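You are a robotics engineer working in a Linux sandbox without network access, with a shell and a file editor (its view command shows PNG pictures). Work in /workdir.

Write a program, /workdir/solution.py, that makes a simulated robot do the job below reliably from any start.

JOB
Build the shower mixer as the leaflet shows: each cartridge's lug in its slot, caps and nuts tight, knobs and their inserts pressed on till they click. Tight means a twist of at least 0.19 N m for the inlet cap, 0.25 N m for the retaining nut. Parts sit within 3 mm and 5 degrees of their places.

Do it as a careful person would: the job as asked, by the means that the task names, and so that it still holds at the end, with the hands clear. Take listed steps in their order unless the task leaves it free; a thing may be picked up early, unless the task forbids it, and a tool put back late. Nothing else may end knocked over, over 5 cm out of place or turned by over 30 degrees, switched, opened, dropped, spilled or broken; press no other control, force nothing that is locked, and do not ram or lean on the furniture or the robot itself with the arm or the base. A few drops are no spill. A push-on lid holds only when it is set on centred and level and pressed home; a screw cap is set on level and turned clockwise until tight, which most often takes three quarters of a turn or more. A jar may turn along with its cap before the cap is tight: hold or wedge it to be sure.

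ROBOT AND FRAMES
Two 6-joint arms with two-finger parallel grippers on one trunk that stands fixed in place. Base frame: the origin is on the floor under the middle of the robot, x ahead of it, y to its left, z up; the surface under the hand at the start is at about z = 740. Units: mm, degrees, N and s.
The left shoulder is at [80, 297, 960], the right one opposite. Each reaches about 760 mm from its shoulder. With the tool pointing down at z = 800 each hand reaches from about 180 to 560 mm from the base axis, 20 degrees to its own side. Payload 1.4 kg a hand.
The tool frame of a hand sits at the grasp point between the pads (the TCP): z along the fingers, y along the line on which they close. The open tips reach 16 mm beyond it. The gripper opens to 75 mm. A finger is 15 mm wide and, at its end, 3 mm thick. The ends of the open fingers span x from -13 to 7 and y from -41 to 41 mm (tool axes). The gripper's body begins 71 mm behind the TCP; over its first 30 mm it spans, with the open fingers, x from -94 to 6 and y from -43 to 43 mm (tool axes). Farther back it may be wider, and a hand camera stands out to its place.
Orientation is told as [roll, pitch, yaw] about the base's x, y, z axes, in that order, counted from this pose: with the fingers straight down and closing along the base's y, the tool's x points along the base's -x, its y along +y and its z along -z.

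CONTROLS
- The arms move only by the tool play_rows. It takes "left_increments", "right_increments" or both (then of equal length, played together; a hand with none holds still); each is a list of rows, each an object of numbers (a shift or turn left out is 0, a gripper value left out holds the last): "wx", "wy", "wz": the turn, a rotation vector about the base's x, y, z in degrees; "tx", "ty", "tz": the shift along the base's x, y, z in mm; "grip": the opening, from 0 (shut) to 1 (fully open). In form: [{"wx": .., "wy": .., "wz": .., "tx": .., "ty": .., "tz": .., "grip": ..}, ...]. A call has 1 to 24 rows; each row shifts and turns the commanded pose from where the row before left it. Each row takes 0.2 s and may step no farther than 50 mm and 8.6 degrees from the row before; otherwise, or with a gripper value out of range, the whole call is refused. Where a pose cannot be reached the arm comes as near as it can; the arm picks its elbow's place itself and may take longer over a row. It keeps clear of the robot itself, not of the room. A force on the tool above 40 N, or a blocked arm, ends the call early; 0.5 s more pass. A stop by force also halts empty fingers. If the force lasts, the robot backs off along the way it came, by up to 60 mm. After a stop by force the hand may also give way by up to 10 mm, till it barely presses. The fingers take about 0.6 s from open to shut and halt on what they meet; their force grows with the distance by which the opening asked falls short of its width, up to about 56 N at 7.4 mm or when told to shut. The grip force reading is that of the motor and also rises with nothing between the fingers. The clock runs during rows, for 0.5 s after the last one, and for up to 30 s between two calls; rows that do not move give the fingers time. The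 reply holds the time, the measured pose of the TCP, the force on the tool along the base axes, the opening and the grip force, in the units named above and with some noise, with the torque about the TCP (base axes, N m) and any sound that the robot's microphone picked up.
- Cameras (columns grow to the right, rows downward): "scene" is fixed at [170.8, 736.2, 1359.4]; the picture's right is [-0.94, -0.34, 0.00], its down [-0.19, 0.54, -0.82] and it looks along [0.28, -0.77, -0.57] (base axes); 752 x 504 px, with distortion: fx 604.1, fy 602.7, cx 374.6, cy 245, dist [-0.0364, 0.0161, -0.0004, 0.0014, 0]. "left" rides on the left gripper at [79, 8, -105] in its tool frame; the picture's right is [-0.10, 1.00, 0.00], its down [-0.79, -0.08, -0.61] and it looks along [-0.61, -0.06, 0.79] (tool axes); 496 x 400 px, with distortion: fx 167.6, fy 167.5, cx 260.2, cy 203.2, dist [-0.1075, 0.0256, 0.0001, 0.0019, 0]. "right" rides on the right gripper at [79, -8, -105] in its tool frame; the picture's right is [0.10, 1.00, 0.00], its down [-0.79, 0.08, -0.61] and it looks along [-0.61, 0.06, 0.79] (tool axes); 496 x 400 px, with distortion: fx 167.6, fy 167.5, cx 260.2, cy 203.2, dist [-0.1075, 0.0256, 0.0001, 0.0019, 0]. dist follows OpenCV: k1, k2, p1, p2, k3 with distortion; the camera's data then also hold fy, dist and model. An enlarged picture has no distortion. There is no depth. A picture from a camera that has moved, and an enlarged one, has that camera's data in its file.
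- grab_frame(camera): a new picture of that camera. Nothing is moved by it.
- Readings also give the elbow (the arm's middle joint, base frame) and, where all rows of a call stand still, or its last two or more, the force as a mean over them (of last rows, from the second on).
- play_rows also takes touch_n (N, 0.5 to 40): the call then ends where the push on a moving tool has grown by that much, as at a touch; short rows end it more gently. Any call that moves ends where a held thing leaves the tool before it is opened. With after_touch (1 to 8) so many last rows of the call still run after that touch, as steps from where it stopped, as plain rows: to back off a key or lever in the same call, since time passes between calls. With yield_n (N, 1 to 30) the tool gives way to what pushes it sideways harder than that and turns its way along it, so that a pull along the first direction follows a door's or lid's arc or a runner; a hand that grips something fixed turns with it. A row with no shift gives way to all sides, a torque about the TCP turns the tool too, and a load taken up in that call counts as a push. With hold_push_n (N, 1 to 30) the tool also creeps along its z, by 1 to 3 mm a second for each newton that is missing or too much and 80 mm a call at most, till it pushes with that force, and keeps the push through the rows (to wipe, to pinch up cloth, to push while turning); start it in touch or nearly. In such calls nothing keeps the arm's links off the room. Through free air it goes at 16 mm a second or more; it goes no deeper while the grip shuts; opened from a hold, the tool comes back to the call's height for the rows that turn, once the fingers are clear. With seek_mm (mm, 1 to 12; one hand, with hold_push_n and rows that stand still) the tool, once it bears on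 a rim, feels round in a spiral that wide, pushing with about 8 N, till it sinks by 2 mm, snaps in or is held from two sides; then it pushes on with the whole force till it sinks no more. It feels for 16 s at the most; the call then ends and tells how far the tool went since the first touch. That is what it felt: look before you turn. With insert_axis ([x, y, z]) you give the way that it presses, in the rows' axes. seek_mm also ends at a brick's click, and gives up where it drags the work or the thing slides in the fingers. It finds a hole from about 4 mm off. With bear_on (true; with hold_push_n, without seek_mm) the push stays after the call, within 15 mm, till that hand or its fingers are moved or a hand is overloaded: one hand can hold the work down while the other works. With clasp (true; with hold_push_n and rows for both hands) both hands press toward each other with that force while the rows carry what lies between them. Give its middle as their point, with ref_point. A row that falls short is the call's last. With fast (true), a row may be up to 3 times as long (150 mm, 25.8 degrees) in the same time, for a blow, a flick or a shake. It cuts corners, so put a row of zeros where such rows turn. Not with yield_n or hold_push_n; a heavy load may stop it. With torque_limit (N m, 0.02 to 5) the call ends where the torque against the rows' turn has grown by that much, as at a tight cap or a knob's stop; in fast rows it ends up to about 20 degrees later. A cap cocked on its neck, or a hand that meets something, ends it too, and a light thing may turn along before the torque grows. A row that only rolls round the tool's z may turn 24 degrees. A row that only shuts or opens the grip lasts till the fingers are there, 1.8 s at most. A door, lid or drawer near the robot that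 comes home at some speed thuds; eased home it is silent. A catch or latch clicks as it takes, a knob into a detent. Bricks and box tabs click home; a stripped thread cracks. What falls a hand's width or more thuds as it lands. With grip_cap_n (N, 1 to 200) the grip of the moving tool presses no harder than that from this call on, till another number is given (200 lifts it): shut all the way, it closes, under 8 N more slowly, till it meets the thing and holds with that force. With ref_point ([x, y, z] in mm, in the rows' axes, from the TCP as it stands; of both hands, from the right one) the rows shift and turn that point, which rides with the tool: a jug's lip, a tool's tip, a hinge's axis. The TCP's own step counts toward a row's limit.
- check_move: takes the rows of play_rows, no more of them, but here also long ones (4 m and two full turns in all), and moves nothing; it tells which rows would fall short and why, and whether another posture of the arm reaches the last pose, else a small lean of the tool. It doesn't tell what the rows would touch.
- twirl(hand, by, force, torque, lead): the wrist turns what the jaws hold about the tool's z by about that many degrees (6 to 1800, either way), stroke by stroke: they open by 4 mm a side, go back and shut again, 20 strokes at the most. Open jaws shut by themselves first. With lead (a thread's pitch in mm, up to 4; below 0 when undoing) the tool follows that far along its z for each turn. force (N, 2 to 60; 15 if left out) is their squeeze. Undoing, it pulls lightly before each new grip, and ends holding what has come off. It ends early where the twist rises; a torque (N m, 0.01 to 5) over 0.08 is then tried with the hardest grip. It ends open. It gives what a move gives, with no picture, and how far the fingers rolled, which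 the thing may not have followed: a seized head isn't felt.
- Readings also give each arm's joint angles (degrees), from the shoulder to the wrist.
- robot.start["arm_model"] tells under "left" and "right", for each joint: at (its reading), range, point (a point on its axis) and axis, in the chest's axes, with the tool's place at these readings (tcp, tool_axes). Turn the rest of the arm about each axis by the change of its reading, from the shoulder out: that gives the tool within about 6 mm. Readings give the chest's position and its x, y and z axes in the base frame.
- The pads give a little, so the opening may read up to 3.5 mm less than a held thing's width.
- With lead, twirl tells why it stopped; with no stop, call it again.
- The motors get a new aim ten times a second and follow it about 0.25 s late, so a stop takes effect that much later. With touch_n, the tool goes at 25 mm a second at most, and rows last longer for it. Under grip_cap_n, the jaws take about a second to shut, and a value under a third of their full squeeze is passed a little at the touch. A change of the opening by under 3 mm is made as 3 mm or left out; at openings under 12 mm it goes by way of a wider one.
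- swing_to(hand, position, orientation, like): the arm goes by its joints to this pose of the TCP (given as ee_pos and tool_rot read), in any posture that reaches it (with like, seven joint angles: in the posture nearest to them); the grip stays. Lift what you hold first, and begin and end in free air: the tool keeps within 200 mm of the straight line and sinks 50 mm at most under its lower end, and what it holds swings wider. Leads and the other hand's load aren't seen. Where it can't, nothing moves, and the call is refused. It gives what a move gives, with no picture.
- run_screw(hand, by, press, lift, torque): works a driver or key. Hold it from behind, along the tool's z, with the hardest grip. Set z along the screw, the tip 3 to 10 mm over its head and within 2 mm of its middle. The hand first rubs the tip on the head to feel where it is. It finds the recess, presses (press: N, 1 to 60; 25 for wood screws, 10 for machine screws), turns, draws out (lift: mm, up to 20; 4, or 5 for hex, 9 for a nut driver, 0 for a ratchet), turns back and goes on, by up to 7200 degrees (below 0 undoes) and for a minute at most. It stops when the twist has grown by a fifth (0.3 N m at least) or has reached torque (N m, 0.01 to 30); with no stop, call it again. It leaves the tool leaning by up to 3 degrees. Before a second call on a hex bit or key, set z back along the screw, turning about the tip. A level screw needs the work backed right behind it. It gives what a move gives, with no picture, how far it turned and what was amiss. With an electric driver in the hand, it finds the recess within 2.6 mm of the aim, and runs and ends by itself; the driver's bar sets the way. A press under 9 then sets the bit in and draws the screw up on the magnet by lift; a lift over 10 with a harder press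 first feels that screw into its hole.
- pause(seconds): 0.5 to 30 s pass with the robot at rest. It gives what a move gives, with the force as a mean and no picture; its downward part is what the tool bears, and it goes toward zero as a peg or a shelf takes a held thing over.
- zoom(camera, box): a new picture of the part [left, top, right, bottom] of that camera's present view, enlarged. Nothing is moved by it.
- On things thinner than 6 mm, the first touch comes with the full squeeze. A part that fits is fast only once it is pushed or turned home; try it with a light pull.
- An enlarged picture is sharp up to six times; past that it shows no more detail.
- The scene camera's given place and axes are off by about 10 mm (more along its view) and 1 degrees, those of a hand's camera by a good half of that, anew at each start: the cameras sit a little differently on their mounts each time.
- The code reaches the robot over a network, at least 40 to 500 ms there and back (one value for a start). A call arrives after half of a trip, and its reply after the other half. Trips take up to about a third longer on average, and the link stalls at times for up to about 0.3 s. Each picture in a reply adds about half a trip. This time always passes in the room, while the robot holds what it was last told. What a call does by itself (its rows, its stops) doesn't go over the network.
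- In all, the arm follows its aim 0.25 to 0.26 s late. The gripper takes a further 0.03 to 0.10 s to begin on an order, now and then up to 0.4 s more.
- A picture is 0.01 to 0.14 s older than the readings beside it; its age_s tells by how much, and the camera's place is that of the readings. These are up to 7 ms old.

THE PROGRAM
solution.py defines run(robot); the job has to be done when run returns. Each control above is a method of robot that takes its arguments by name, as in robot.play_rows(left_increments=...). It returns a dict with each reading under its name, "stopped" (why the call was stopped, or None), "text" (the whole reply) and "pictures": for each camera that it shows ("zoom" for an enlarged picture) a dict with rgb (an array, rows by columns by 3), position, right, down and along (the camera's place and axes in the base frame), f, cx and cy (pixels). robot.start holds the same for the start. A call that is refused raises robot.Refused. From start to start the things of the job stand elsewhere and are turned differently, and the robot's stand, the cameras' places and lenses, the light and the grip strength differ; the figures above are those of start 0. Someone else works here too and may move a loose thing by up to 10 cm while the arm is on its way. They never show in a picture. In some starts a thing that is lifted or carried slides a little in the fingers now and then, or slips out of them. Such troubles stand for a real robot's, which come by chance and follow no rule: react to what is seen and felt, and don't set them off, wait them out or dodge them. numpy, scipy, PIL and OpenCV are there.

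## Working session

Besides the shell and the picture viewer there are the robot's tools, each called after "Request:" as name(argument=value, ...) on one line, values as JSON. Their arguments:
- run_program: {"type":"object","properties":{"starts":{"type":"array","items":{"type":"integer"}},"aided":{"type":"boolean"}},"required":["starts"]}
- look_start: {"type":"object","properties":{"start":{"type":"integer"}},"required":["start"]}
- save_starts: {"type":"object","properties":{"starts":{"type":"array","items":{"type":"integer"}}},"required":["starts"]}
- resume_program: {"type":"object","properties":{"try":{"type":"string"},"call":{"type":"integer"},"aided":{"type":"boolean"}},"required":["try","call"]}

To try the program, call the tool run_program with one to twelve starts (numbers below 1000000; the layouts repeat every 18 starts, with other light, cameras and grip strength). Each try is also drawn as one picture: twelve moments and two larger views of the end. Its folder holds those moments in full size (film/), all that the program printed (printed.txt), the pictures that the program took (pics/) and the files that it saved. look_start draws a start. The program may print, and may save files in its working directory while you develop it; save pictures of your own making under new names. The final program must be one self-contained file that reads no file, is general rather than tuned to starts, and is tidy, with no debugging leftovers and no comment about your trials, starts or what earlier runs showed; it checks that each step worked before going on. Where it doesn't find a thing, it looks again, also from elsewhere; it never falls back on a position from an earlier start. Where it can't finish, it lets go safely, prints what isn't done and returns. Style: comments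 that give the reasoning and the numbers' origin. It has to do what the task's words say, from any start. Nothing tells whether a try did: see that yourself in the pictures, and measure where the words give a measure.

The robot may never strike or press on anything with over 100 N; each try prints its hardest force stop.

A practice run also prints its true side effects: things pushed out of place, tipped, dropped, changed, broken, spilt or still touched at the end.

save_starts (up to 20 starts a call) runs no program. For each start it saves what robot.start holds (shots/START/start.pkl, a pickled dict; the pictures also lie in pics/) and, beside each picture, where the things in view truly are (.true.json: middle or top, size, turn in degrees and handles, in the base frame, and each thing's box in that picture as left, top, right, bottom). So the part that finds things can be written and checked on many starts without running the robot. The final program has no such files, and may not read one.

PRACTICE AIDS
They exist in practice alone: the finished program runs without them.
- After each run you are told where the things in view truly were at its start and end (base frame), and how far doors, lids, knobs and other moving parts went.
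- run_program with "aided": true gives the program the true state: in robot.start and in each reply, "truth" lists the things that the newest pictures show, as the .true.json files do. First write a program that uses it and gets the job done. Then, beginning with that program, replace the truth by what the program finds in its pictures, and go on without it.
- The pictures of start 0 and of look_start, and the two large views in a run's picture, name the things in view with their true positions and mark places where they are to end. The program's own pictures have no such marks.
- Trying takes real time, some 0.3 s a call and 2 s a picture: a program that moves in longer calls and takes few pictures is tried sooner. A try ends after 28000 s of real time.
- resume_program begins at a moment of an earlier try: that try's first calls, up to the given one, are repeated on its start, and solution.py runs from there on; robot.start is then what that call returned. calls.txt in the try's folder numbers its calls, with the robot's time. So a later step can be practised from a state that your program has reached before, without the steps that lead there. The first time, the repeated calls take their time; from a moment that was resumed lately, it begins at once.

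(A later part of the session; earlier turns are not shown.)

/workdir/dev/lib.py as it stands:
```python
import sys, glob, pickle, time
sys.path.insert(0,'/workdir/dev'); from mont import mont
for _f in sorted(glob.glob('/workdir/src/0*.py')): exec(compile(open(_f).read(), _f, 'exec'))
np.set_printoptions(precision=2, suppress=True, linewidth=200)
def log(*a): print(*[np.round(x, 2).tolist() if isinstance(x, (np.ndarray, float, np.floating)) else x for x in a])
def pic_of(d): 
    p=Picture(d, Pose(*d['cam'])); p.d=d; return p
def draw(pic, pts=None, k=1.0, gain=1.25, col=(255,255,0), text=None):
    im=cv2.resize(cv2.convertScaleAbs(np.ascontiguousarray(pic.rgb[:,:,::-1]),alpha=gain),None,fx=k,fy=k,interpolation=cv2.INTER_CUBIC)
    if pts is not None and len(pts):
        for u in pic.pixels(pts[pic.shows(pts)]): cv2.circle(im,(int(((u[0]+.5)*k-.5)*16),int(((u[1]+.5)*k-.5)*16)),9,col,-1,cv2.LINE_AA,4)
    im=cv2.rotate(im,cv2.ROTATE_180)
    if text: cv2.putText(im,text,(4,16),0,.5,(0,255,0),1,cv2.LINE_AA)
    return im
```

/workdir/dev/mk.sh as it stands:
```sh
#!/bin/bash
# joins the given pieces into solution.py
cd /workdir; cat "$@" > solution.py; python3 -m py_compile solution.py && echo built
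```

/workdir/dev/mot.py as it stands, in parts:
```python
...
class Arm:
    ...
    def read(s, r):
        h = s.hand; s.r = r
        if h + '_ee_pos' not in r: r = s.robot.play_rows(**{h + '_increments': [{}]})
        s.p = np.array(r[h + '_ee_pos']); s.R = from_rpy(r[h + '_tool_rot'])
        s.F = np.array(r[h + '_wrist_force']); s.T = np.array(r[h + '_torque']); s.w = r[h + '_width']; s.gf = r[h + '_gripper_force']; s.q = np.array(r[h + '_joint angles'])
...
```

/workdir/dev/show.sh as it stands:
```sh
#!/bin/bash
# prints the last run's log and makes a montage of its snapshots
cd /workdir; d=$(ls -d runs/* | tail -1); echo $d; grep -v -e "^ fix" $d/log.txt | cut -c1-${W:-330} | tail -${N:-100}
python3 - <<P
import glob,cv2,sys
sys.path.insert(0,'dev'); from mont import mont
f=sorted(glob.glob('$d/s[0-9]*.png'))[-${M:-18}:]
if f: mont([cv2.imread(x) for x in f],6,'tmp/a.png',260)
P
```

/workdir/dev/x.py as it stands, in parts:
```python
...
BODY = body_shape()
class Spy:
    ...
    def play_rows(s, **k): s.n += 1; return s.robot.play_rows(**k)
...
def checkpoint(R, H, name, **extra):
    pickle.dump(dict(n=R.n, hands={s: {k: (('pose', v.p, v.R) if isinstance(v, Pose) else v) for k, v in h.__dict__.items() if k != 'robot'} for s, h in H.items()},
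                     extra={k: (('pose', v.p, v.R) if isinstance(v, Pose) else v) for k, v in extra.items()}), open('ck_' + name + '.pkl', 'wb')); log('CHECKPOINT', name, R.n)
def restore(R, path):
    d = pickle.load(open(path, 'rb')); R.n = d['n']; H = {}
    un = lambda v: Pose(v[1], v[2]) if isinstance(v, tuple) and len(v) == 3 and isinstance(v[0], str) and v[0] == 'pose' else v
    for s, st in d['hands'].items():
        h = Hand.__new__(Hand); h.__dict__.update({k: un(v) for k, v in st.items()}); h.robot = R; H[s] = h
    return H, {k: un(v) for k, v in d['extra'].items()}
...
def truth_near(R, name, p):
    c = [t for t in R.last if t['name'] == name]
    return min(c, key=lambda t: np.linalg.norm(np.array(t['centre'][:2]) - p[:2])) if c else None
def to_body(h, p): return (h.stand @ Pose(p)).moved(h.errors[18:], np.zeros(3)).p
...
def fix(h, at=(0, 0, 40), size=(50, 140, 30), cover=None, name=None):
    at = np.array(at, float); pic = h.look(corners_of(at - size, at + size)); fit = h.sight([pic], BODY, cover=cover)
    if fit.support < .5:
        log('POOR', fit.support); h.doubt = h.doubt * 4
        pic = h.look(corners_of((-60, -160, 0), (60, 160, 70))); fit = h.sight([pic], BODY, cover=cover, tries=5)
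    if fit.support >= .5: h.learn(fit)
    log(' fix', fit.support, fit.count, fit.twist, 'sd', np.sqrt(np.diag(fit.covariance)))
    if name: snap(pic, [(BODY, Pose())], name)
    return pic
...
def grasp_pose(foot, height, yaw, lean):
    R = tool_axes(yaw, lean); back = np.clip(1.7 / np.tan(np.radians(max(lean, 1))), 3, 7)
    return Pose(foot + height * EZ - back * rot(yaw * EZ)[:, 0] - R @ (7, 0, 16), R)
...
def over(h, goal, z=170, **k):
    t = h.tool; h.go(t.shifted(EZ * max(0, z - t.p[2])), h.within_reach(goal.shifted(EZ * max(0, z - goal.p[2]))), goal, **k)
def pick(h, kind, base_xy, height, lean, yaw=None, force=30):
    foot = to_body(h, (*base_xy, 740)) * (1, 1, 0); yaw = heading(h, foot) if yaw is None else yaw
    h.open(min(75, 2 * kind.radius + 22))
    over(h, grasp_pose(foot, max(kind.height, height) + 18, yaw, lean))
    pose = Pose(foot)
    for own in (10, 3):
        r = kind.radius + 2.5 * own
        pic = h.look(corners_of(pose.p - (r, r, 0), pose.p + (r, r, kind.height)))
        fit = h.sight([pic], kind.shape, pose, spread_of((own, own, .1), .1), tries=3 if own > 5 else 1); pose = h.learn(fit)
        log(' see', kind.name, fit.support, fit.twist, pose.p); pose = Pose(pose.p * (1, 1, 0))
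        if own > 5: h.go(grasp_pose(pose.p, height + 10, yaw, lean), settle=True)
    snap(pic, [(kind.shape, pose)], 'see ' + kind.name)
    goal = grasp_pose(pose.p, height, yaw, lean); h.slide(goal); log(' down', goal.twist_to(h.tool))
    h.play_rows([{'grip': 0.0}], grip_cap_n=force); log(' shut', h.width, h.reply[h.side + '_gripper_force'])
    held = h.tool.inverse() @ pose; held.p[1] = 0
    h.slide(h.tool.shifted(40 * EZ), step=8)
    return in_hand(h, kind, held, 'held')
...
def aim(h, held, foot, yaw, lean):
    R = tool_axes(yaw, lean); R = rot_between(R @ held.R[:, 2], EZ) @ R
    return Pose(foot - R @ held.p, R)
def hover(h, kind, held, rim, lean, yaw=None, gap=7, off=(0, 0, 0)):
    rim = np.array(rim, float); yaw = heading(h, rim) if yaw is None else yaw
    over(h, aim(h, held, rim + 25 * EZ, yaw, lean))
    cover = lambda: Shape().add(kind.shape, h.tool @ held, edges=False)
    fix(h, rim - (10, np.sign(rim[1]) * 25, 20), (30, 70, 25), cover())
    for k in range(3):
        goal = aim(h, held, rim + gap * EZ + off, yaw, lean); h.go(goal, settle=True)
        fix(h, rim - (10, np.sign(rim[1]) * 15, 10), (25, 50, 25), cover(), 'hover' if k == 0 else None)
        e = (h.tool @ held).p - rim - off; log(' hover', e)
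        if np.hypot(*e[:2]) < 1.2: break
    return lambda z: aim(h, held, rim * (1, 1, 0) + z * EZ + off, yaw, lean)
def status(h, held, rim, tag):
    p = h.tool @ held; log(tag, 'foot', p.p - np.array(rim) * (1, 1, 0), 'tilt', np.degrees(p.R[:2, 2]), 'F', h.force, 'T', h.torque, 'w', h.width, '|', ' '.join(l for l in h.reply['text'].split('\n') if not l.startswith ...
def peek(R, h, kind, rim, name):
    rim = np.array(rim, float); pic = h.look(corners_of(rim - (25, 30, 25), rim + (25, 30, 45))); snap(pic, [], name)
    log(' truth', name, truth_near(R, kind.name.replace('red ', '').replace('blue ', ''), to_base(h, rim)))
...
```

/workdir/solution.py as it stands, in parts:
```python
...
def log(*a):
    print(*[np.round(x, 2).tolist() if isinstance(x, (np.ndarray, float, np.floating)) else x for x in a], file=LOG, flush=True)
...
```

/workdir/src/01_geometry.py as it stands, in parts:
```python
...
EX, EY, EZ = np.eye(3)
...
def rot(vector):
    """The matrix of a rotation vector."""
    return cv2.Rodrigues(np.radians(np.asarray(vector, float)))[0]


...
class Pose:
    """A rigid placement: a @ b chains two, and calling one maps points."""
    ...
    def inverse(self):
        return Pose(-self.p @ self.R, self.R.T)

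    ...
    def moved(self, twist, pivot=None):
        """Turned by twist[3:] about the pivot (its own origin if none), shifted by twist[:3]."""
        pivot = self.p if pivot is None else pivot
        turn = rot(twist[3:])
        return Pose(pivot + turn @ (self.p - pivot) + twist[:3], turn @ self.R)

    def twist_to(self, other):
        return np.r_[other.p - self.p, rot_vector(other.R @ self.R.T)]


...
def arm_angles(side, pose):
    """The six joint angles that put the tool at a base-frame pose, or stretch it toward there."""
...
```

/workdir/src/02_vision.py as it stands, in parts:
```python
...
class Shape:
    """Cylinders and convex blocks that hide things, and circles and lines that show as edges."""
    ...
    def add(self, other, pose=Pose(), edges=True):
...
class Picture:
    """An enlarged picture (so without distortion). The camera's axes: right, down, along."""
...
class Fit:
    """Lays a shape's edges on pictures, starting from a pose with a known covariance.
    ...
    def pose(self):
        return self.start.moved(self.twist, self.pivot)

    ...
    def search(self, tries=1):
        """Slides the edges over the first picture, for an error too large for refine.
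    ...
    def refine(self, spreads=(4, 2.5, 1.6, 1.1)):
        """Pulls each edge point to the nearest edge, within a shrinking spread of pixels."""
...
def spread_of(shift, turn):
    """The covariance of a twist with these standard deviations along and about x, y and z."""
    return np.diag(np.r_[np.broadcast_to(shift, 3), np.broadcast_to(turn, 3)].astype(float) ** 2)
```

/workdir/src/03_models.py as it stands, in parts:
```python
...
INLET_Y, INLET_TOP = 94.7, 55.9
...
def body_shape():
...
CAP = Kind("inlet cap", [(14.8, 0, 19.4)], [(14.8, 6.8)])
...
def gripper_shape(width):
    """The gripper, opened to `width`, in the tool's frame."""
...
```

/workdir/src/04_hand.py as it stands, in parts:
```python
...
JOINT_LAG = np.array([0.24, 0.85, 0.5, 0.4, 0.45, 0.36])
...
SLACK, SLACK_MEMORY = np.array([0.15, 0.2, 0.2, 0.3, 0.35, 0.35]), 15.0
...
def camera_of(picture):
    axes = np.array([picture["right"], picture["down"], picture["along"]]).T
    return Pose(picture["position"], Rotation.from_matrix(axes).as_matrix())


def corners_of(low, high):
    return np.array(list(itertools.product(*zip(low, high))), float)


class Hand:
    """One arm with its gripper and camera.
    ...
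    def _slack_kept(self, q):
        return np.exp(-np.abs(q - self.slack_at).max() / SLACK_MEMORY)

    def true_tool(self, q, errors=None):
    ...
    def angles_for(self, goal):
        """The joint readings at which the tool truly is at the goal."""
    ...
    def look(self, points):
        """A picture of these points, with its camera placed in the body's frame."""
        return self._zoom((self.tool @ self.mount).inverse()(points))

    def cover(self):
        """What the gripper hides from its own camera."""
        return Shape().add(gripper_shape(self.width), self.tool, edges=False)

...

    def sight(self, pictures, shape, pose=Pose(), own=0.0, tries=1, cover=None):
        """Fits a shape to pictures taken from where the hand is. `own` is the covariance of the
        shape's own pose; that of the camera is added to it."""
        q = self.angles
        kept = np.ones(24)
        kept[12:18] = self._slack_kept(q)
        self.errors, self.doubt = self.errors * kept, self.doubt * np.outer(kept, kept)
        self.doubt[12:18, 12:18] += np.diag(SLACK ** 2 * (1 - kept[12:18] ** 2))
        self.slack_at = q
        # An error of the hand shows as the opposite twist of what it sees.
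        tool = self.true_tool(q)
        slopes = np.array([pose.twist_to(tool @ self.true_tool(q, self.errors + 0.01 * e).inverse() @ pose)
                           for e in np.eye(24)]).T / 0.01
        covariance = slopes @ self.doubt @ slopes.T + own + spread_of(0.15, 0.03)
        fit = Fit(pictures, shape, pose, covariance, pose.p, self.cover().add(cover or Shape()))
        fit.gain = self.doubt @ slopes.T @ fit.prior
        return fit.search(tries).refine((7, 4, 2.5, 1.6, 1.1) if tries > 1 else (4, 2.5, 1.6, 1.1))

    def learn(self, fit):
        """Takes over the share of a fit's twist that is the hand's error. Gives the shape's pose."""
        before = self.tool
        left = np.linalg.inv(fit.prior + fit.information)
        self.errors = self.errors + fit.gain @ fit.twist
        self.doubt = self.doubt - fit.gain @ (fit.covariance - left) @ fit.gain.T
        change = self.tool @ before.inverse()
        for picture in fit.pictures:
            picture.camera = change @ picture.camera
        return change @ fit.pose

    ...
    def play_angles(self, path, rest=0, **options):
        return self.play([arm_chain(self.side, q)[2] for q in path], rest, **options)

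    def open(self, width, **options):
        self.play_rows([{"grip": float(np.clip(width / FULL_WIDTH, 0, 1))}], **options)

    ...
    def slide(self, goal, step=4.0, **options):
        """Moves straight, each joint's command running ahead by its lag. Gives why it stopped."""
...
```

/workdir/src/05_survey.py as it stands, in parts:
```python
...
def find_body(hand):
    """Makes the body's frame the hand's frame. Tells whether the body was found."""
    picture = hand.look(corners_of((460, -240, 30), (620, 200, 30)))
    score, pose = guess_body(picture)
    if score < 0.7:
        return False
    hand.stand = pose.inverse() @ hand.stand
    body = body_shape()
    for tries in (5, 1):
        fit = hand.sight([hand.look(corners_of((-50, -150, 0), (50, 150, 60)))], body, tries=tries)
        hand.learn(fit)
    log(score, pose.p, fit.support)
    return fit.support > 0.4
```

View /workdir/tmp/a.png

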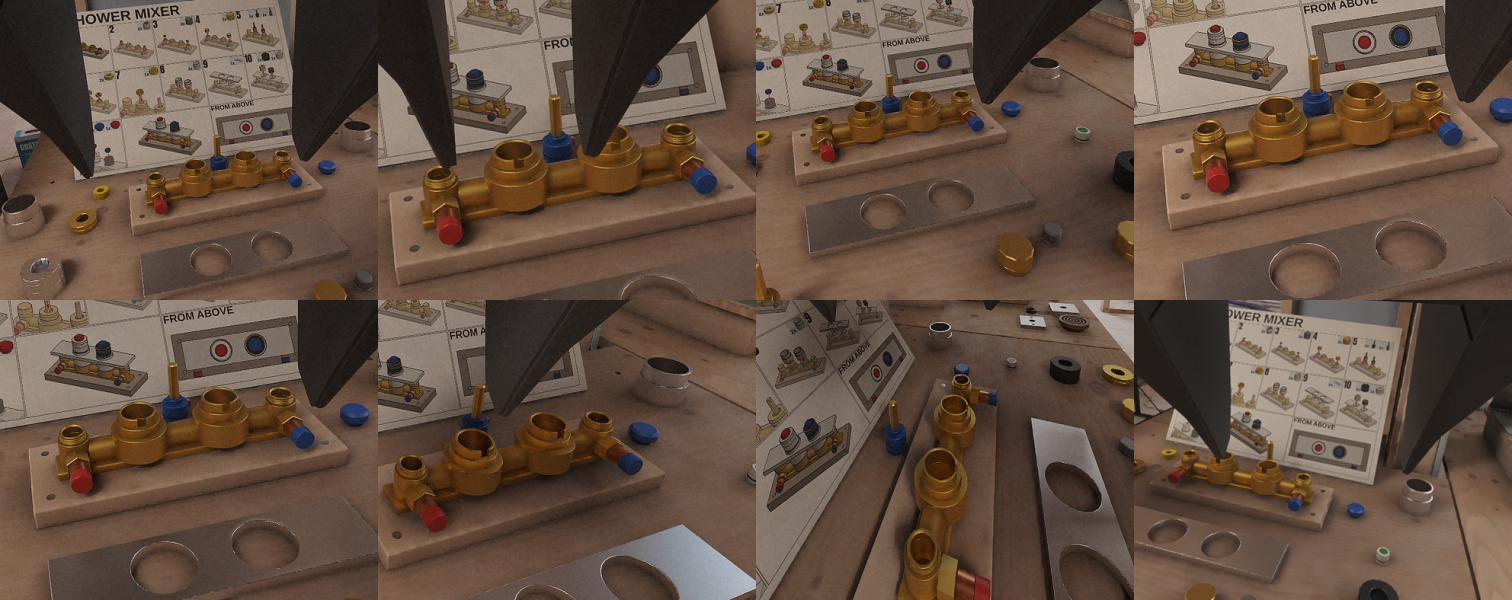

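```bash
cd /workdir && cat > tmp/u1.py <<'E'
exec(open('/workdir/dev/lib.py').read())
S=pickle.load(open('/workdir/runs/008_start0/shots.pkl','rb'))
D,X,V=pickle.load(open('tmp/b0.pkl','rb'))
views=[]
for s in S:
    if s['box'] is None: views.append([s])
    else: views[-1].append(s)
class R: start=pickle.load(open('/workdir/shots/0/start.pkl','rb'))
H={s:Hand(R,s) for s in ('left','right')}
H['left'].mount=H['left'].given_mount.moved(np.array([-13.92,1.32,12.21,.08,.48,-.83])); H['right'].mount=H['right'].given_mount.moved(np.array([-2.56,-2.3,-3.65,.14,-.02,.56]))
B=Pose((570.3,38.6,740),rot(.2*EZ)); body=body_shape(); out=[]
for v,x in zip(views,X):
    h=H[v[0]['cam']]; given=camera_of(v[1]); cam=B.inverse()@given.moved(x)
    pics=[Picture(p,cam) for p in v[1:]]
    fit=Fit(pics,body,Pose(),spread_of(15,3),np.zeros(3),Shape().add(gripper_shape(75),cam@h.mount.inverse(),edges=False)).search(3).refine((6,4,2.5,1.6,1.1,1.1))
    tool=B@fit.pose.inverse()@cam@h.mount.inverse(); rd=given@h.given_mount.inverse(); q=arm_angles(h.side,rd)
    out.append((h.side,q,(rd.p,rd.R),(tool.p,tool.R),fit.support,fit.information))
    print(h.side[0],'%.2f'%fit.support,len(pics),np.round(q).astype(int),'err',rd.twist_to(tool),'dq',arm_angles(h.side,tool)-q,'sd',np.sqrt(np.diag(np.linalg.inv(fit.information)))[3:])
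pickle.dump(out,open('tmp/u1.pkl','wb'))
E
python3 tmp/u1.py
```

```text
l 0.71 1 [-20  42  65  73   0   0] err [0.14 2.95 4.48 2.84 1.59 1.55] dq [-0.26  2.73 -5.21  4.99  2.07  1.86] sd [0.37 0.43 0.28]
l 0.68 1 [-32  43  56  81   0  32] err [-18.96  12.42 -23.36   1.66  -8.12   0.28] dq [ -2.27 -12.5   24.78 -18.05   5.96   2.24] sd [0.67 0.55 0.57]
l 0.70 1 [-24  47  62  57   0  -1] err [-1.25  3.69  0.47  2.67  2.05  1.48] dq [-0.21  3.05 -5.67  5.61  1.92  1.29] sd [0.22 0.34 0.16]
l 0.69 1 [-23  49  66  40  -1  -2] err [-0.84  3.41 -2.19  2.38  2.48  1.57] dq [-0.17  3.15 -5.95  6.02  1.79  1.13] sd [0.13 0.23 0.09]
l 0.69 5 [-30  49  64  41  14  27] err [ 1.05  6.75 -4.53  2.45  1.88  1.48] dq [ 0.23  2.99 -5.05  5.08  1.61  0.66] sd [0.05 0.1  0.06]
l 0.70 1 [-22  56  51  66  -7 -48] err [-1.99  4.01  2.68  2.77  2.07  1.29] dq [-0.24  3.61 -7.23  6.41  1.95  1.37] sd [0.17 0.26 0.1 ]
l 0.71 1 [-27  44  81  16   5   6] err [ 1.41  6.48 -8.1   2.06  2.75  1.72] dq [ 0.33  2.7  -4.48  5.24  1.3   0.76] sd [0.09 0.18 0.08]
l 0.71 1 [-31  57  53  47  27  46] err [ 1.46  7.03 -2.87  2.52  1.7   1.29] dq [ 0.27  3.79 -6.98  6.2   1.56  0.54] sd [0.12 0.18 0.1 ]
l 0.68 1 [-37  59  44  69  18  66] err [ 0.97  8.15 -0.15  3.14  0.95  0.94] dq [ 0.14  3.68 -7.    6.17  2.01  0.62] sd [0.17 0.36 0.19]
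l 0.66 1 [-18  36  88  57   0 -27] err [ 1.1  -0.18 -6.38  1.84 -0.25  0.8 ] dq [-0.63  1.19 -0.2  -0.61  1.82  1.45] sd [0.66 0.64 0.45]
l 0.54 1 [-13  19 110  51   0 -18] err [ 60.65   6.66 160.43   5.95  34.31   1.41] dq [  3.1   45.78 -96.3   85.34  -0.18  -1.71] sd [2.09 1.07 2.03]
l 0.69 1 [-39  33  90  57   0  39] err [ 8.75 -1.43  9.92  4.87  3.19  2.8 ] dq [  0.15   6.16 -11.58  11.     1.69   2.74] sd [0.96 0.8  1.25]
l 0.71 1 [-11  43  72  64   0 -80] err [-2.02  0.78 -6.59 -0.64  1.62  0.91] dq [ 0.41  1.51 -1.19  1.15 -0.93  0.48] sd [0.69 0.36 0.16]
l 0.73 1 [ -4  51  57  60 -16 -54] err [-4.71  3.4  -0.36  0.84  2.34  1.26] dq [ 0.1   1.5  -2.89  3.5   0.88  1.05] sd [0.24 0.31 0.17]
l 0.70 1 [-34  38  53  72  11  32] err [-0.18  7.96 -0.32  2.61  1.1   1.2 ] dq [ 0.21  2.05 -3.59  4.    1.78  0.54] sd [0.31 0.43 0.24]
l 0.70 1 [-30  47  55  58   7  19] err [-0.23  4.51 -0.95  2.78  1.92  1.37] dq [-0.09  3.81 -7.    6.38  1.81  0.97] sd [0.19 0.32 0.15]
r 0.64 1 [24 45 60 75  0 -4] err [-0.47  0.32 -0.84 -3.28 -0.2  -0.55] dq [ 1.12  1.46 -2.14  1.91 -3.06 -1.69] sd [0.48 0.43 0.32]
r 0.65 1 [ 35  49  45  85   0 -35] err [-19.41 -10.1  -24.26  -2.62  -9.16   1.61] dq [  3.41 -14.    28.47 -20.14  -7.67  -1.4 ] sd [0.36 0.6  0.33]
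r 0.67 1 [28 51 54 60 -1 -3] err [-0.78 -4.66  1.74 -3.27  1.26  0.88] dq [ 0.37  2.94 -5.87  5.53 -2.13  1.02] sd [0.21 0.37 0.17]
r 0.67 1 [26 52 60 43  0 -1] err [-0.65 -4.84 -0.9  -3.11  1.16  0.76] dq [ 0.26  2.17 -4.32  4.54 -1.88  1.37] sd [0.15 0.3  0.11]
r 0.66 5 [ 33  53  56  45 -16 -29] err [ 0.75 -7.37 -2.14 -3.37  0.93  0.58] dq [-0.02  2.17 -3.93  3.9  -1.85  1.6 ] sd [0.06 0.11 0.07]
r 0.68 1 [25 60 42 70  7 45] err [-1.46 -7.18  4.16 -2.94  0.77  1.22] dq [ 0.15  1.97 -4.58  4.69 -2.21  1.33] sd [0.29 0.31 0.13]
r 0.67 1 [31 47 75 19 -7 -8] err [ 1.15 -7.65 -5.23 -3.27  1.64  0.18] dq [-0.22  2.01 -3.68  4.53 -1.31  1.55] sd [0.11 0.24 0.09]
r 0.68 1 [ 34  62  41  54 -27 -49] err [ 1.51 -8.12 -1.83 -3.48  1.6   0.68] dq [-0.25  4.5  -8.62  6.54 -1.52  1.8 ] sd [0.12 0.2  0.11]
r 0.50 1 [22 38 84 58  0 23] err [ 22.11  -6.61 108.07 -10.65  18.81   2.58] dq [ -0.46  29.9  -70.2   61.66  -3.31   2.44] sd [1.62 0.83 0.89]Traceback (most recent call last):
  File "/workdir/tmp/u1.py", line 18, in <module>
    print(h.side[0],'%.2f'%fit.support,len(pics),np.round(q).astype(int),'err',rd.twist_to(tool),'dq',arm_angles(h.side,tool)-q,'sd',np.sqrt(np.diag(np.linalg.inv(fit.information)))[3:])
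                                                                                                                                                     ~~~~~~~~~~~~~^^^^^^^^^^^^^^^^^
    ainv = _umath_linalg.inv(a, signature=signature)
    raise LinAlgError("Singular matrix")
numpy.linalg.LinAlgError: Singular matrix
```

```bash
cd /workdir && python3 - <<'E'
s=open('/workdir/src/04_hand.py').read()
a=s.index('    def sight('); b=s.index('    def learn(')
s=s[:a]+'''    def sight(self, picture, shape, pose, pivot, own=0.0, tries=1, cover=None):
        """Fits a shape to a picture taken from where the hand is.

        `own` is the covariance of the shape's pose about the pivot; the camera's is added to it.
        """
        q = self.angles
        kept = np.ones(24)
        kept[12:18] = self._slack_kept(q)
        self.errors, self.doubt = self.errors * kept, self.doubt * np.outer(kept, kept)
        self.doubt[12:18, 12:18] += np.diag(SLACK ** 2 * (1 - kept[12:18] ** 2))
        self.slack_at = q
        # An error of the hand shows as the opposite twist of what it sees.
        tool, at = self.true_tool(q), Pose(pivot)
        slopes = 100 * np.array([at.twist_to(tool @ self.true_tool(q, self.errors + e / 100).inverse() @ at)
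                                 for e in np.eye(24)]).T
        # Blur and highlights make a shape look turned, the more so from afar.
        distance = np.linalg.norm(at.p - picture.camera.p)
        covariance = slopes @ self.doubt @ slopes.T + own + spread_of(distance / 700, distance / 600)
        fit = Fit([picture], shape, pose, covariance, at.p, self.cover().add(cover or Shape()))
        fit.gain = self.doubt @ slopes.T @ fit.prior
        return fit.search(tries).refine((7, 4, 2.5, 1.6, 1.1) if tries > 1 else (4, 2.5, 1.6, 1.1))

'''+s[b:]
open('/workdir/src/04_hand.py','w').write(s)
s=open('/workdir/src/05_survey.py').read()
s=s.replace('''        fit = hand.sight([hand.look(corners_of((-50, -150, 0), (50, 150, 60)))], body, tries=tries)
''','''        picture = hand.look(corners_of((-50, -150, 0), (50, 150, 60)))
        fit = hand.sight(picture, body, Pose(), 35 * EZ, tries=tries)
''')
open('/workdir/src/05_survey.py','w').write(s)
s=open('/workdir/dev/x.py').read()
s=s.replace("h.sight([pic], BODY, cover=cover)","h.sight(pic, BODY, Pose(), at, cover=cover)").replace("h.sight([pic], BODY, cover=cover, tries=5)","h.sight(pic, BODY, Pose(), 35 * EZ, cover=cover, tries=5)")
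s=s.replace("fit = h.sight([pic], kind.shape, pose, spread_of((own, own, .1), .1), tries=3 if own > 5 else 1); pose = h.learn(fit)","fit = h.sight(pic, kind.shape, pose, pose.p, spread_of((own, own, .1), .1), tries=3 if own > 5 else 1); assert fit.support > .4, fit.support; pose = h.learn(fit)")
s=s.replace('''    over(h, grasp_pose(foot, max(kind.height, height) + 18, yaw, lean))
''','''    for k in range(3):
        over(h, grasp_pose(foot, 75 if k == 0 else max(kind.height, height) + 18, yaw, lean), z=170 if k == 0 else 0)
        h.look(corners_of(foot - (120, 120, 0), foot + (120, 120, 0)))
        t = truth_near(h.robot, kind.name.replace('red ', '').replace('blue ', ''), np.array(base_xy))
        new = to_body(h, (*t['centre'][:2], 740)) * (1, 1, 0) if t and np.linalg.norm(np.array(t['centre'][:2]) - base_xy) < 110 else foot
        moved = np.linalg.norm(new - foot) > 3; foot = new
        if moved: log('MOVED', t)
        elif k: break
''')
open('/workdir/dev/x.py','w').write(s)
E
dev/mk.sh src/0[1-5]*.py dev/dbg.py dev/x.py dev/m2.py
```

```text
built
```

Request:
run_program(starts=[0], aided=true)

```text
start 0: the program ran to its end; ended at 145 s after 108 calls; force stops 0; side effects: none; picture: runs/019_start0/film.png
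truly, at the start (base frame, mm): check valve middle [393.0, 251.0, 748.0], turned -77.0 degrees; inlet filter middle [314.0, 142.0, 747.0], turned 10.0 degrees; check valve middle [501.0, -183.0, 748.0], turned 107.0 degrees; inlet filter middle [382.0, -52.0, 747.0], turned -11.0 degrees; thermostatic cartridge middle [360.0, 203.0, 780.0], turned -5.0 degrees; trim sleeve middle [585.0, 321.0, 761.0], turned -146.0 degrees; diverter cartridge middle [639.0, 24.0, 774.0], turned 0.0 degrees; trim sleeve middle [640.0, -227.0, 761.0], turned -32.0 degrees; temperature stop ring middle [632.0, 219.0, 745.0], turned 90.0 degrees; face plate middle [450.0, 52.0, 744.0], turned 90.0 degrees; inlet cap middle [353.0, -111.0, 750.0], turned -145.0 degrees; inlet cap middle [370.0, -6.0, 750.0], turned -165.0 degrees; retaining nut middle [566.0, 241.0, 746.0], turned -91.0 degrees; temperature knob middle [469.0, 274.0, 756.0], turned 125.0 degrees; knob insert middle [370.0, 306.0, 748.0], turned 172.0 degrees; retaining nut middle [344.0, -197.0, 746.0], turned 71.0 degrees
truly, at the end (base frame, mm): check valve middle [570.0, 134.0, 774.0], turned -91.0 degrees; inlet filter middle [571.0, 134.0, 788.0], turned 16.0 degrees; check valve middle [501.0, -183.0, 748.0], turned 107.0 degrees; inlet filter middle [382.0, -52.0, 747.0], turned -11.0 degrees; thermostatic cartridge middle [360.0, 203.0, 780.0], turned -5.0 degrees; trim sleeve middle [585.0, 321.0, 761.0], turned -146.0 degrees; diverter cartridge middle [639.0, 24.0, 774.0], turned 0.0 degrees; trim sleeve middle [640.0, -227.0, 761.0], turned -32.0 degrees; temperature stop ring middle [632.0, 219.0, 745.0], turned 90.0 degrees; face plate middle [450.0, 52.0, 744.0], turned 90.0 degrees; inlet cap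 middle [353.0, -111.0, 750.0], turned -145.0 degrees; inlet cap middle [570.0, 134.0, 803.0], turned 148.0 degrees; retaining nut middle [566.0, 241.0, 746.0], turned -91.0 degrees; temperature knob middle [469.0, 274.0, 756.0], turned 125.0 degrees; knob insert middle [370.0, 306.0, 748.0], turned 172.0 degrees; retaining nut middle [344.0, -197.0, 746.0], turned 71.0 degrees
```

```bash
cd /workdir && head -9 $(ls -d runs/* | tail -1)/log.txt; N=55 M=6 dev/show.sh
```

```text
2.059999942779541 [580.0, 4.0, 0.0] 0.72
 fix 0.68 1267 [3.7, 15.68, -1.07, 0.7, -1.93, -0.4] sd [5.49, 6.96, 6.52, 1.07, 1.23, 1.09]
 fix 0.71 784 [-0.09, -0.86, 4.31, -0.35, -0.32, -0.24] sd [3.8, 4.15, 6.66, 0.76, 1.07, 0.8]
[-0.56, 1.2, -1.0, 2.74, 1.55, 0.54, 0.0, -0.07, -0.02, 0.18, -0.12, 0.0, -0.01, 0.04, -0.0, -0.08, 0.07, 0.03, 15.34, -29.14, 0.64, 0.15, 0.05, 0.95]
2.1700000762939453 [591.6, 66.26, 0.0] 0.68
 fix 0.68 1323 [2.69, -4.55, -1.42, 0.36, -1.14, 0.11] sd [5.17, 5.95, 6.34, 1.1, 1.18, 1.13]
 fix 0.69 1058 [-4.46, 3.59, 5.73, 0.63, 0.14, 0.02] sd [4.39, 4.63, 6.55, 0.8, 1.08, 0.85]
[0.6, 1.46, -0.85, 2.1, -1.77, 1.41, 0.0, -0.05, -0.12, 0.07, 0.04, 0.0, -0.01, 0.05, -0.04, -0.19, -0.17, 0.04, 20.96, 19.6, 0.68, -0.3, 0.16, -4.76]
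CHECKPOINT setup 30
runs/019_start0
2.059999942779541 [580.0, 4.0, 0.0] 0.72
[-0.56, 1.2, -1.0, 2.74, 1.55, 0.54, 0.0, -0.07, -0.02, 0.18, -0.12, 0.0, -0.01, 0.04, -0.0, -0.08, 0.07, 0.03, 15.34, -29.14, 0.64, 0.15, 0.05, 0.95]
2.1700000762939453 [591.6, 66.26, 0.0] 0.68
[0.6, 1.46, -0.85, 2.1, -1.77, 1.41, 0.0, -0.05, -0.12, 0.07, 0.04, 0.0, -0.01, 0.05, -0.04, -0.19, -0.17, 0.04, 20.96, 19.6, 0.68, -0.3, 0.16, -4.76]
CHECKPOINT setup 30
 see check valve 0.75 [-2.84, 0.5, 0.36, -0.06, -1.36, 0.0] [-181.54, 214.75, 0.08]
 see check valve 0.63 [-0.4, -0.53, 0.53, -0.09, -0.11, 0.02] [-181.8, 214.53, 0.02]
 down [-1.26, -0.22, -1.39, -0.04, 0.47, 0.13]
 shut 15.0 16.3
 in hand 0.6 [-0.11, -0.22, 1.75, -0.62, 1.9, 0.3] 15.0
 hover [1.49, -0.47, 4.9]
 hover [-0.17, -0.32, 4.47]
slid foot [0.77, -0.66, 51.43] tilt [-0.38, 0.17] F [-0.4, -0.6, 0.9] T [0.01, 0.0, 0.0] w 15.0 | 
 truth slid {'name': 'check valve', 'centre': [569.0, 134.0, 800.0], 'size': [16.0, 16.0, 15.0], 'yaw': -85.0, 'tilt': 1, 'foot_top_z': [792.0, 808.0]}
 truth released {'name': 'check valve', 'centre': [570.0, 134.0, 774.0], 'size': [16.0, 16.0, 15.0], 'yaw': -89.0, 'tilt': 0, 'foot_top_z': [766.0, 781.0]}
 see inlet filter 0.63 [-8.49, -4.31, 1.25, -0.28, -0.1, -0.01] [-260.69, 100.32, 0.03]
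 see inlet filter 0.57 [0.85, -0.91, -1.16, 0.32, 0.34, 0.04] [-259.15, 99.49, -0.04]
 down [0.76, -0.54, -0.27, -0.12, -0.06, -0.05]
 shut 14.3 13.7
 in hand 0.59 [-0.49, -0.42, 2.26, 0.14, -0.54, -0.06] 14.3
 hover [3.12, 1.17, 8.52]
 hover [0.73, -2.35, 7.64]
 hover [-1.35, 1.4, 2.33]
slid foot [2.79, -1.34, 52.74] tilt [-0.72, 0.36] F [-0.3, -1.0, 0.4] T [0.05, 0.03, 0.02] w 14.0 | 
 truth slid {'name': 'inlet filter', 'centre': [570.0, 135.0, 801.0], 'size': [16.0, 16.0, 14.0], 'yaw': 23.0, 'tilt': 10, 'foot_top_z': [792.0, 810.0]}
 truth released {'name': 'inlet filter', 'centre': [571.0, 134.0, 788.0], 'size': [16.0, 16.0, 14.0], 'yaw': 16.0, 'tilt': 0, 'foot_top_z': [781.0, 795.0]}
CHECKPOINT filter 78
 see inlet cap 0.66 [-8.91, -8.62, -0.2, -0.72, 0.33, -0.03] [-201.49, -49.99, -0.13]
 see inlet cap 0.66 [-0.87, 0.26, 0.44, -0.43, -0.34, -0.04] [-202.76, -49.15, -0.01]
 down [-1.05, 0.72, 0.16, 0.17, 0.11, -0.05]
 shut 28.3 55.9
 in hand 0.63 [-0.3, -0.22, 1.02, -0.54, -0.57, 0.31] 28.7
 hover [0.91, -0.63, 8.8]
slid foot [-0.26, 0.03, 53.58] tilt [0.22, -0.44] F [0.6, 0.8, 2.9] T [0.0, 0.0, -0.06] w 28.7 | 
 truth slid {'name': 'inlet cap', 'centre': [570.0, 134.0, 804.0], 'size': [30.0, 30.0, 20.0], 'yaw': -95.0, 'tilt': 0, 'foot_top_z': [794.0, 814.0]}
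push foot [0.42, 1.44, 53.1] tilt [0.02, -0.44] F [-1.7, -0.5, 6.8] T [0.16, 0.2, -0.01] w 28.7 | 
 truth push {'name': 'inlet cap', 'centre': [570.0, 134.0, 804.0], 'size': [30.0, 30.0, 20.0], 'yaw': -95.0, 'tilt': 0, 'foot_top_z': [794.0, 814.0]}
CHECKPOINT cap 98
turn foot [1.0, 2.21, 54.36] tilt [-0.57, -0.59] F [-1.0, -1.1, 6.2] T [0.09, -0.01, 0.05] w 28.7 | 
turn foot [0.97, 1.79, 53.22] tilt [-1.01, -0.34] F [-3.6, 2.0, 6.1] T [0.0, 0.06, 0.05] w 28.7 | 
turn foot [0.17, 0.73, 53.0] tilt [-1.45, 0.58] F [-2.7, 1.8, 4.9] T [-0.02, 0.17, 0.03] w 28.7 | 
 truth turned {'name': 'inlet cap', 'centre': [570.0, 134.0, 803.0], 'size': [30.0, 30.0, 20.0], 'yaw': 176.0, 'tilt': 0, 'foot_top_z': [793.0, 813.0]}
regrip 23.8
turn foot [-31.27, 2.45, 20.0] tilt [3.08, -5.82] F [-1.4, 2.1, -0.3] T [-0.12, 0.13, -0.2] w 19.2 | stopped in row 6 (left hand): the torque grew by the amount asked; the commanded pose is now the measured one
 truth turned {'name': 'inlet cap', 'centre': [570.0, 134.0, 803.0], 'size': [30.0, 30.0, 20.0], 'yaw': 148.0, 'tilt': 0, 'foot_top_z': [793.0, 813.0]}
```

```bash
cd /workdir
cat >> dev/x.py <<'E'
def sweep(h, held, foot, lean, yaw0, yaw1, step=6., dz=0., **k):
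    n = int(abs(yaw1 - yaw0) / step) + 1
    path = np.array([h.angles_for(aim(h, held, np.array(foot, float) + dz * EZ * i / n, yaw0 + (yaw1 - yaw0) * i / n, lean)) for i in range(n + 1)])
    return h.play_angles(path[1:] + JOINT_LAG * np.clip(np.diff(path, axis=0) / .1, -1, 1), **k)
def yaw_of(h): y = h.tool.R[:, 1]; return np.degrees(np.arctan2(-y[0], y[1]))
def screw(R, h, kind, held, rim, lean, y0, y1, limit, strokes=8, width=50, more=()):
    rim = np.array(rim, float); z = (h.tool @ held).p[2]; total = 0
    for stroke in range(strokes):
        a = yaw_of(h); stop = sweep(h, held, rim * (1, 1, 0) + (z - (8 if stroke == 0 else 1)) * EZ, lean, a, y1, 5., rest=1, torque_limit=limit)
        total += a - yaw_of(h); status(h, held, rim, 'turn %.0f' % total); peek(R, h, kind, rim, 'turned'); z = (h.tool @ held).p[2]
        if stop: break
        h.slide(aim(h, held, rim * (1, 1, 0) + z * EZ, yaw_of(h), lean)); h.open(width)
        sweep(h, held, rim * (1, 1, 0) + z * EZ, lean, y1, y0, 7.5); status(h, held, rim, 'back'); h.play_rows([{'grip': 0.}]); status(h, held, rim, 'regrip')
    return z
E
cat > dev/m3.py <<'E'
def run(robot):
    R = Spy(robot); H, _ = restore(R, '/workdir/runs/019_start0/ck_filter.pkl'); h = H['left']; rim = (0, INLET_Y, INLET_TOP)
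    held = pick(h, CAP, (370, -6), 7, 30, force=200)
    at = hover(h, CAP, held, rim, 30, yaw=25, gap=11)
    h.slide(at(INLET_TOP - 10), step=2); status(h, held, rim, 'slid'); peek(R, h, CAP, rim, 'slid')
    z = screw(R, h, CAP, held, rim, 30, 25, -65, .3)
    checkpoint(R, H, 'capstop', held=held, z=z)
    for lim in (.3, .45, .6):
        a = yaw_of(h); sweep(h, held, np.array([0, INLET_Y, z]), 30, a, a - 20, 1., rest=2, torque_limit=lim); status(h, held, rim, 'more %.1f' % (a - yaw_of(h))); peek(R, h, CAP, rim, 'more')
E
dev/mk.sh src/0[1-5]*.py dev/dbg.py dev/x.py dev/m3.py
```

```text
built
```

Request:
resume_program(try="019_start0", call=78, aided=true)

```text
start 0: the program ran to its end; ended at 191 s after 50 calls; force stops 0; side effects: none; picture: runs/020_start0/film.png
truly, at the start (base frame, mm): check valve middle [393.0, 251.0, 748.0], turned -77.0 degrees; inlet filter middle [314.0, 142.0, 747.0], turned 10.0 degrees; check valve middle [501.0, -183.0, 748.0], turned 107.0 degrees; inlet filter middle [382.0, -52.0, 747.0], turned -11.0 degrees; thermostatic cartridge middle [360.0, 203.0, 780.0], turned -5.0 degrees; trim sleeve middle [585.0, 321.0, 761.0], turned -146.0 degrees; diverter cartridge middle [639.0, 24.0, 774.0], turned 0.0 degrees; trim sleeve middle [640.0, -227.0, 761.0], turned -32.0 degrees; temperature stop ring middle [632.0, 219.0, 745.0], turned 90.0 degrees; face plate middle [450.0, 52.0, 744.0], turned 90.0 degrees; inlet cap middle [353.0, -111.0, 750.0], turned -145.0 degrees; inlet cap middle [370.0, -6.0, 750.0], turned -165.0 degrees; retaining nut middle [566.0, 241.0, 746.0], turned -91.0 degrees; temperature knob middle [469.0, 274.0, 756.0], turned 125.0 degrees; knob insert middle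 [370.0, 306.0, 748.0], turned 172.0 degrees; retaining nut middle [344.0, -197.0, 746.0], turned 71.0 degrees
truly, at the end (base frame, mm): check valve middle [570.0, 134.0, 774.0], turned -91.0 degrees; inlet filter middle [571.0, 134.0, 788.0], turned 16.0 degrees; check valve middle [501.0, -183.0, 748.0], turned 107.0 degrees; inlet filter middle [382.0, -52.0, 747.0], turned -11.0 degrees; thermostatic cartridge middle [360.0, 203.0, 780.0], turned -5.0 degrees; trim sleeve middle [585.0, 321.0, 761.0], turned -146.0 degrees; diverter cartridge middle [639.0, 24.0, 774.0], turned 0.0 degrees; trim sleeve middle [640.0, -227.0, 761.0], turned -32.0 degrees; temperature stop ring middle [632.0, 219.0, 745.0], turned 90.0 degrees; face plate middle [450.0, 52.0, 744.0], turned 90.0 degrees; inlet cap middle [353.0, -111.0, 750.0], turned -145.0 degrees; inlet cap middle [570.0, 134.0, 802.0], turned 173.0 degrees; retaining nut middle [566.0, 241.0, 746.0], turned -91.0 degrees; temperature knob middle [469.0, 274.0, 756.0], turned 125.0 degrees; knob insert middle [370.0, 306.0, 748.0], turned 172.0 degrees; retaining nut middle [344.0, -197.0, 746.0], turned 71.0 degrees
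```

```bash
cd /workdir && N=55 M=6 dev/show.sh | sed "s/'name': //; s/'size[^]]*], //"
```

```text
runs/020_start0
 see inlet cap 0.66 [-8.83, -8.86, -0.66, -0.72, 0.17, -0.04] [-201.69, -50.34, -0.13]
 see inlet cap 0.65 [-1.27, -0.03, 0.93, -0.32, -0.36, -0.05] [-203.42, -49.8, 0.02]
 down [-0.65, 0.9, 0.61, 0.06, 0.25, 0.02]
 shut 28.7 56.1
 in hand 0.63 [-0.11, -0.2, 1.28, -0.16, -0.63, 0.09] 28.7
 hover [0.44, 0.82, 6.56]
slid foot [-0.29, -1.11, 53.5] tilt [0.34, -0.34] F [-1.0, 0.0, 6.6] T [-0.06, 0.19, -0.03] w 28.7 | 
 truth slid {'inlet cap', 'centre': [570.0, 134.0, 804.0], 'yaw': -95.0, 'tilt': 0, 'foot_top_z': [794.0, 814.0]}
turn 90 foot [-0.39, 2.19, 53.58] tilt [-0.2, -0.57] F [-3.6, 1.4, 2.7] T [0.26, 0.04, 0.0] w 28.7 | 
 truth turned {'inlet cap', 'centre': [570.0, 134.0, 803.0], 'yaw': 175.0, 'tilt': 0, 'foot_top_z': [793.0, 813.0]}
back foot [1.64, -0.29, 56.32] tilt [-0.33, -0.09] F [-3.1, 1.1, 0.6] T [-0.01, 0.0, -0.03] w 49.7 | 
regrip foot [1.12, -0.53, 56.54] tilt [-0.26, -0.25] F [-1.9, 1.2, 1.3] T [-0.13, -0.03, 0.04] w 28.3 | 
turn 180 foot [0.62, 0.61, 56.93] tilt [-0.23, -0.45] F [-3.5, 0.4, -0.8] T [0.13, -0.37, 0.05] w 28.3 | 
 truth turned {'inlet cap', 'centre': [570.0, 134.0, 803.0], 'yaw': 83.0, 'tilt': 0, 'foot_top_z': [793.0, 813.0]}
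back foot [2.21, -0.73, 59.54] tilt [-0.43, -0.13] F [-0.7, 0.4, -0.1] T [-0.02, -0.03, -0.03] w 50.4 | 
regrip foot [1.68, 0.13, 59.49] tilt [-0.38, -0.5] F [-1.6, 1.2, 0.1] T [-0.04, -0.08, -0.02] w 28.3 | 
turn 271 foot [0.99, -0.26, 59.73] tilt [-0.47, -0.33] F [-2.7, 0.2, -0.5] T [0.13, -0.25, 0.04] w 28.3 | 
 truth turned {'inlet cap', 'centre': [570.0, 134.0, 803.0], 'yaw': -8.0, 'tilt': 0, 'foot_top_z': [793.0, 813.0]}
back foot [1.77, -0.33, 62.15] tilt [-0.46, -0.04] F [-1.7, 0.6, -0.4] T [0.0, -0.03, 0.01] w 50.4 | 
regrip foot [1.35, -0.37, 61.97] tilt [-0.44, -0.14] F [-0.8, 0.3, 0.6] T [-0.06, 0.0, -0.01] w 28.3 | 
turn 362 foot [0.54, 0.17, 62.3] tilt [-0.16, -0.2] F [-3.6, 0.3, 0.4] T [0.06, -0.25, 0.03] w 28.3 | 
 truth turned {'inlet cap', 'centre': [570.0, 134.0, 802.0], 'yaw': -99.0, 'tilt': 0, 'foot_top_z': [792.0, 812.0]}
back foot [1.49, -0.56, 64.97] tilt [-0.43, -0.12] F [-2.4, 1.5, -0.6] T [0.0, 0.0, -0.01] w 50.4 | 
regrip foot [1.8, 0.0, 65.19] tilt [-0.5, -0.25] F [-1.1, 1.3, -0.8] T [-0.02, -0.01, 0.02] w 28.0 | 
turn 452 foot [8.54, -0.36, 74.05] tilt [-1.57, 1.17] F [-1.5, 0.6, 2.1] T [0.0, -0.02, 0.03] w 0.0 | stopped in row 20 (left hand): the held thing left the tool; the commanded pose is now the measured one
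 truth turned {'inlet cap', 'centre': [570.0, 134.0, 802.0], 'yaw': 172.0, 'tilt': 0, 'foot_top_z': [792.0, 812.0]}
CHECKPOINT capstop 122
more 20.0 foot [-0.46, -0.69, 73.68] tilt [-0.01, 0.05] F [-2.5, 0.6, 0.1] T [0.01, 0.01, 0.05] w 0.0 | 
 truth more {'inlet cap', 'centre': [570.0, 134.0, 802.0], 'yaw': 172.0, 'tilt': 0, 'foot_top_z': [792.0, 812.0]}
more 19.4 foot [17.11, -7.53, 68.77] tilt [-5.74, 2.31] F [-7.6, 1.4, 1.4] T [-0.09, -0.31, -0.01] w 0.0 | 
 truth more {'inlet cap', 'centre': [570.0, 134.0, 802.0], 'yaw': 172.0, 'tilt': 0, 'foot_top_z': [792.0, 812.0]}
more 19.2 foot [7.13, -1.27, 68.71] tilt [-10.42, 2.37] F [-3.5, 0.1, -1.2] T [-0.07, -0.32, 0.0] w 0.0 | 
 truth more {'inlet cap', 'centre': [570.0, 134.0, 802.0], 'yaw': 173.0, 'tilt': 0, 'foot_top_z': [792.0, 812.0]}
```

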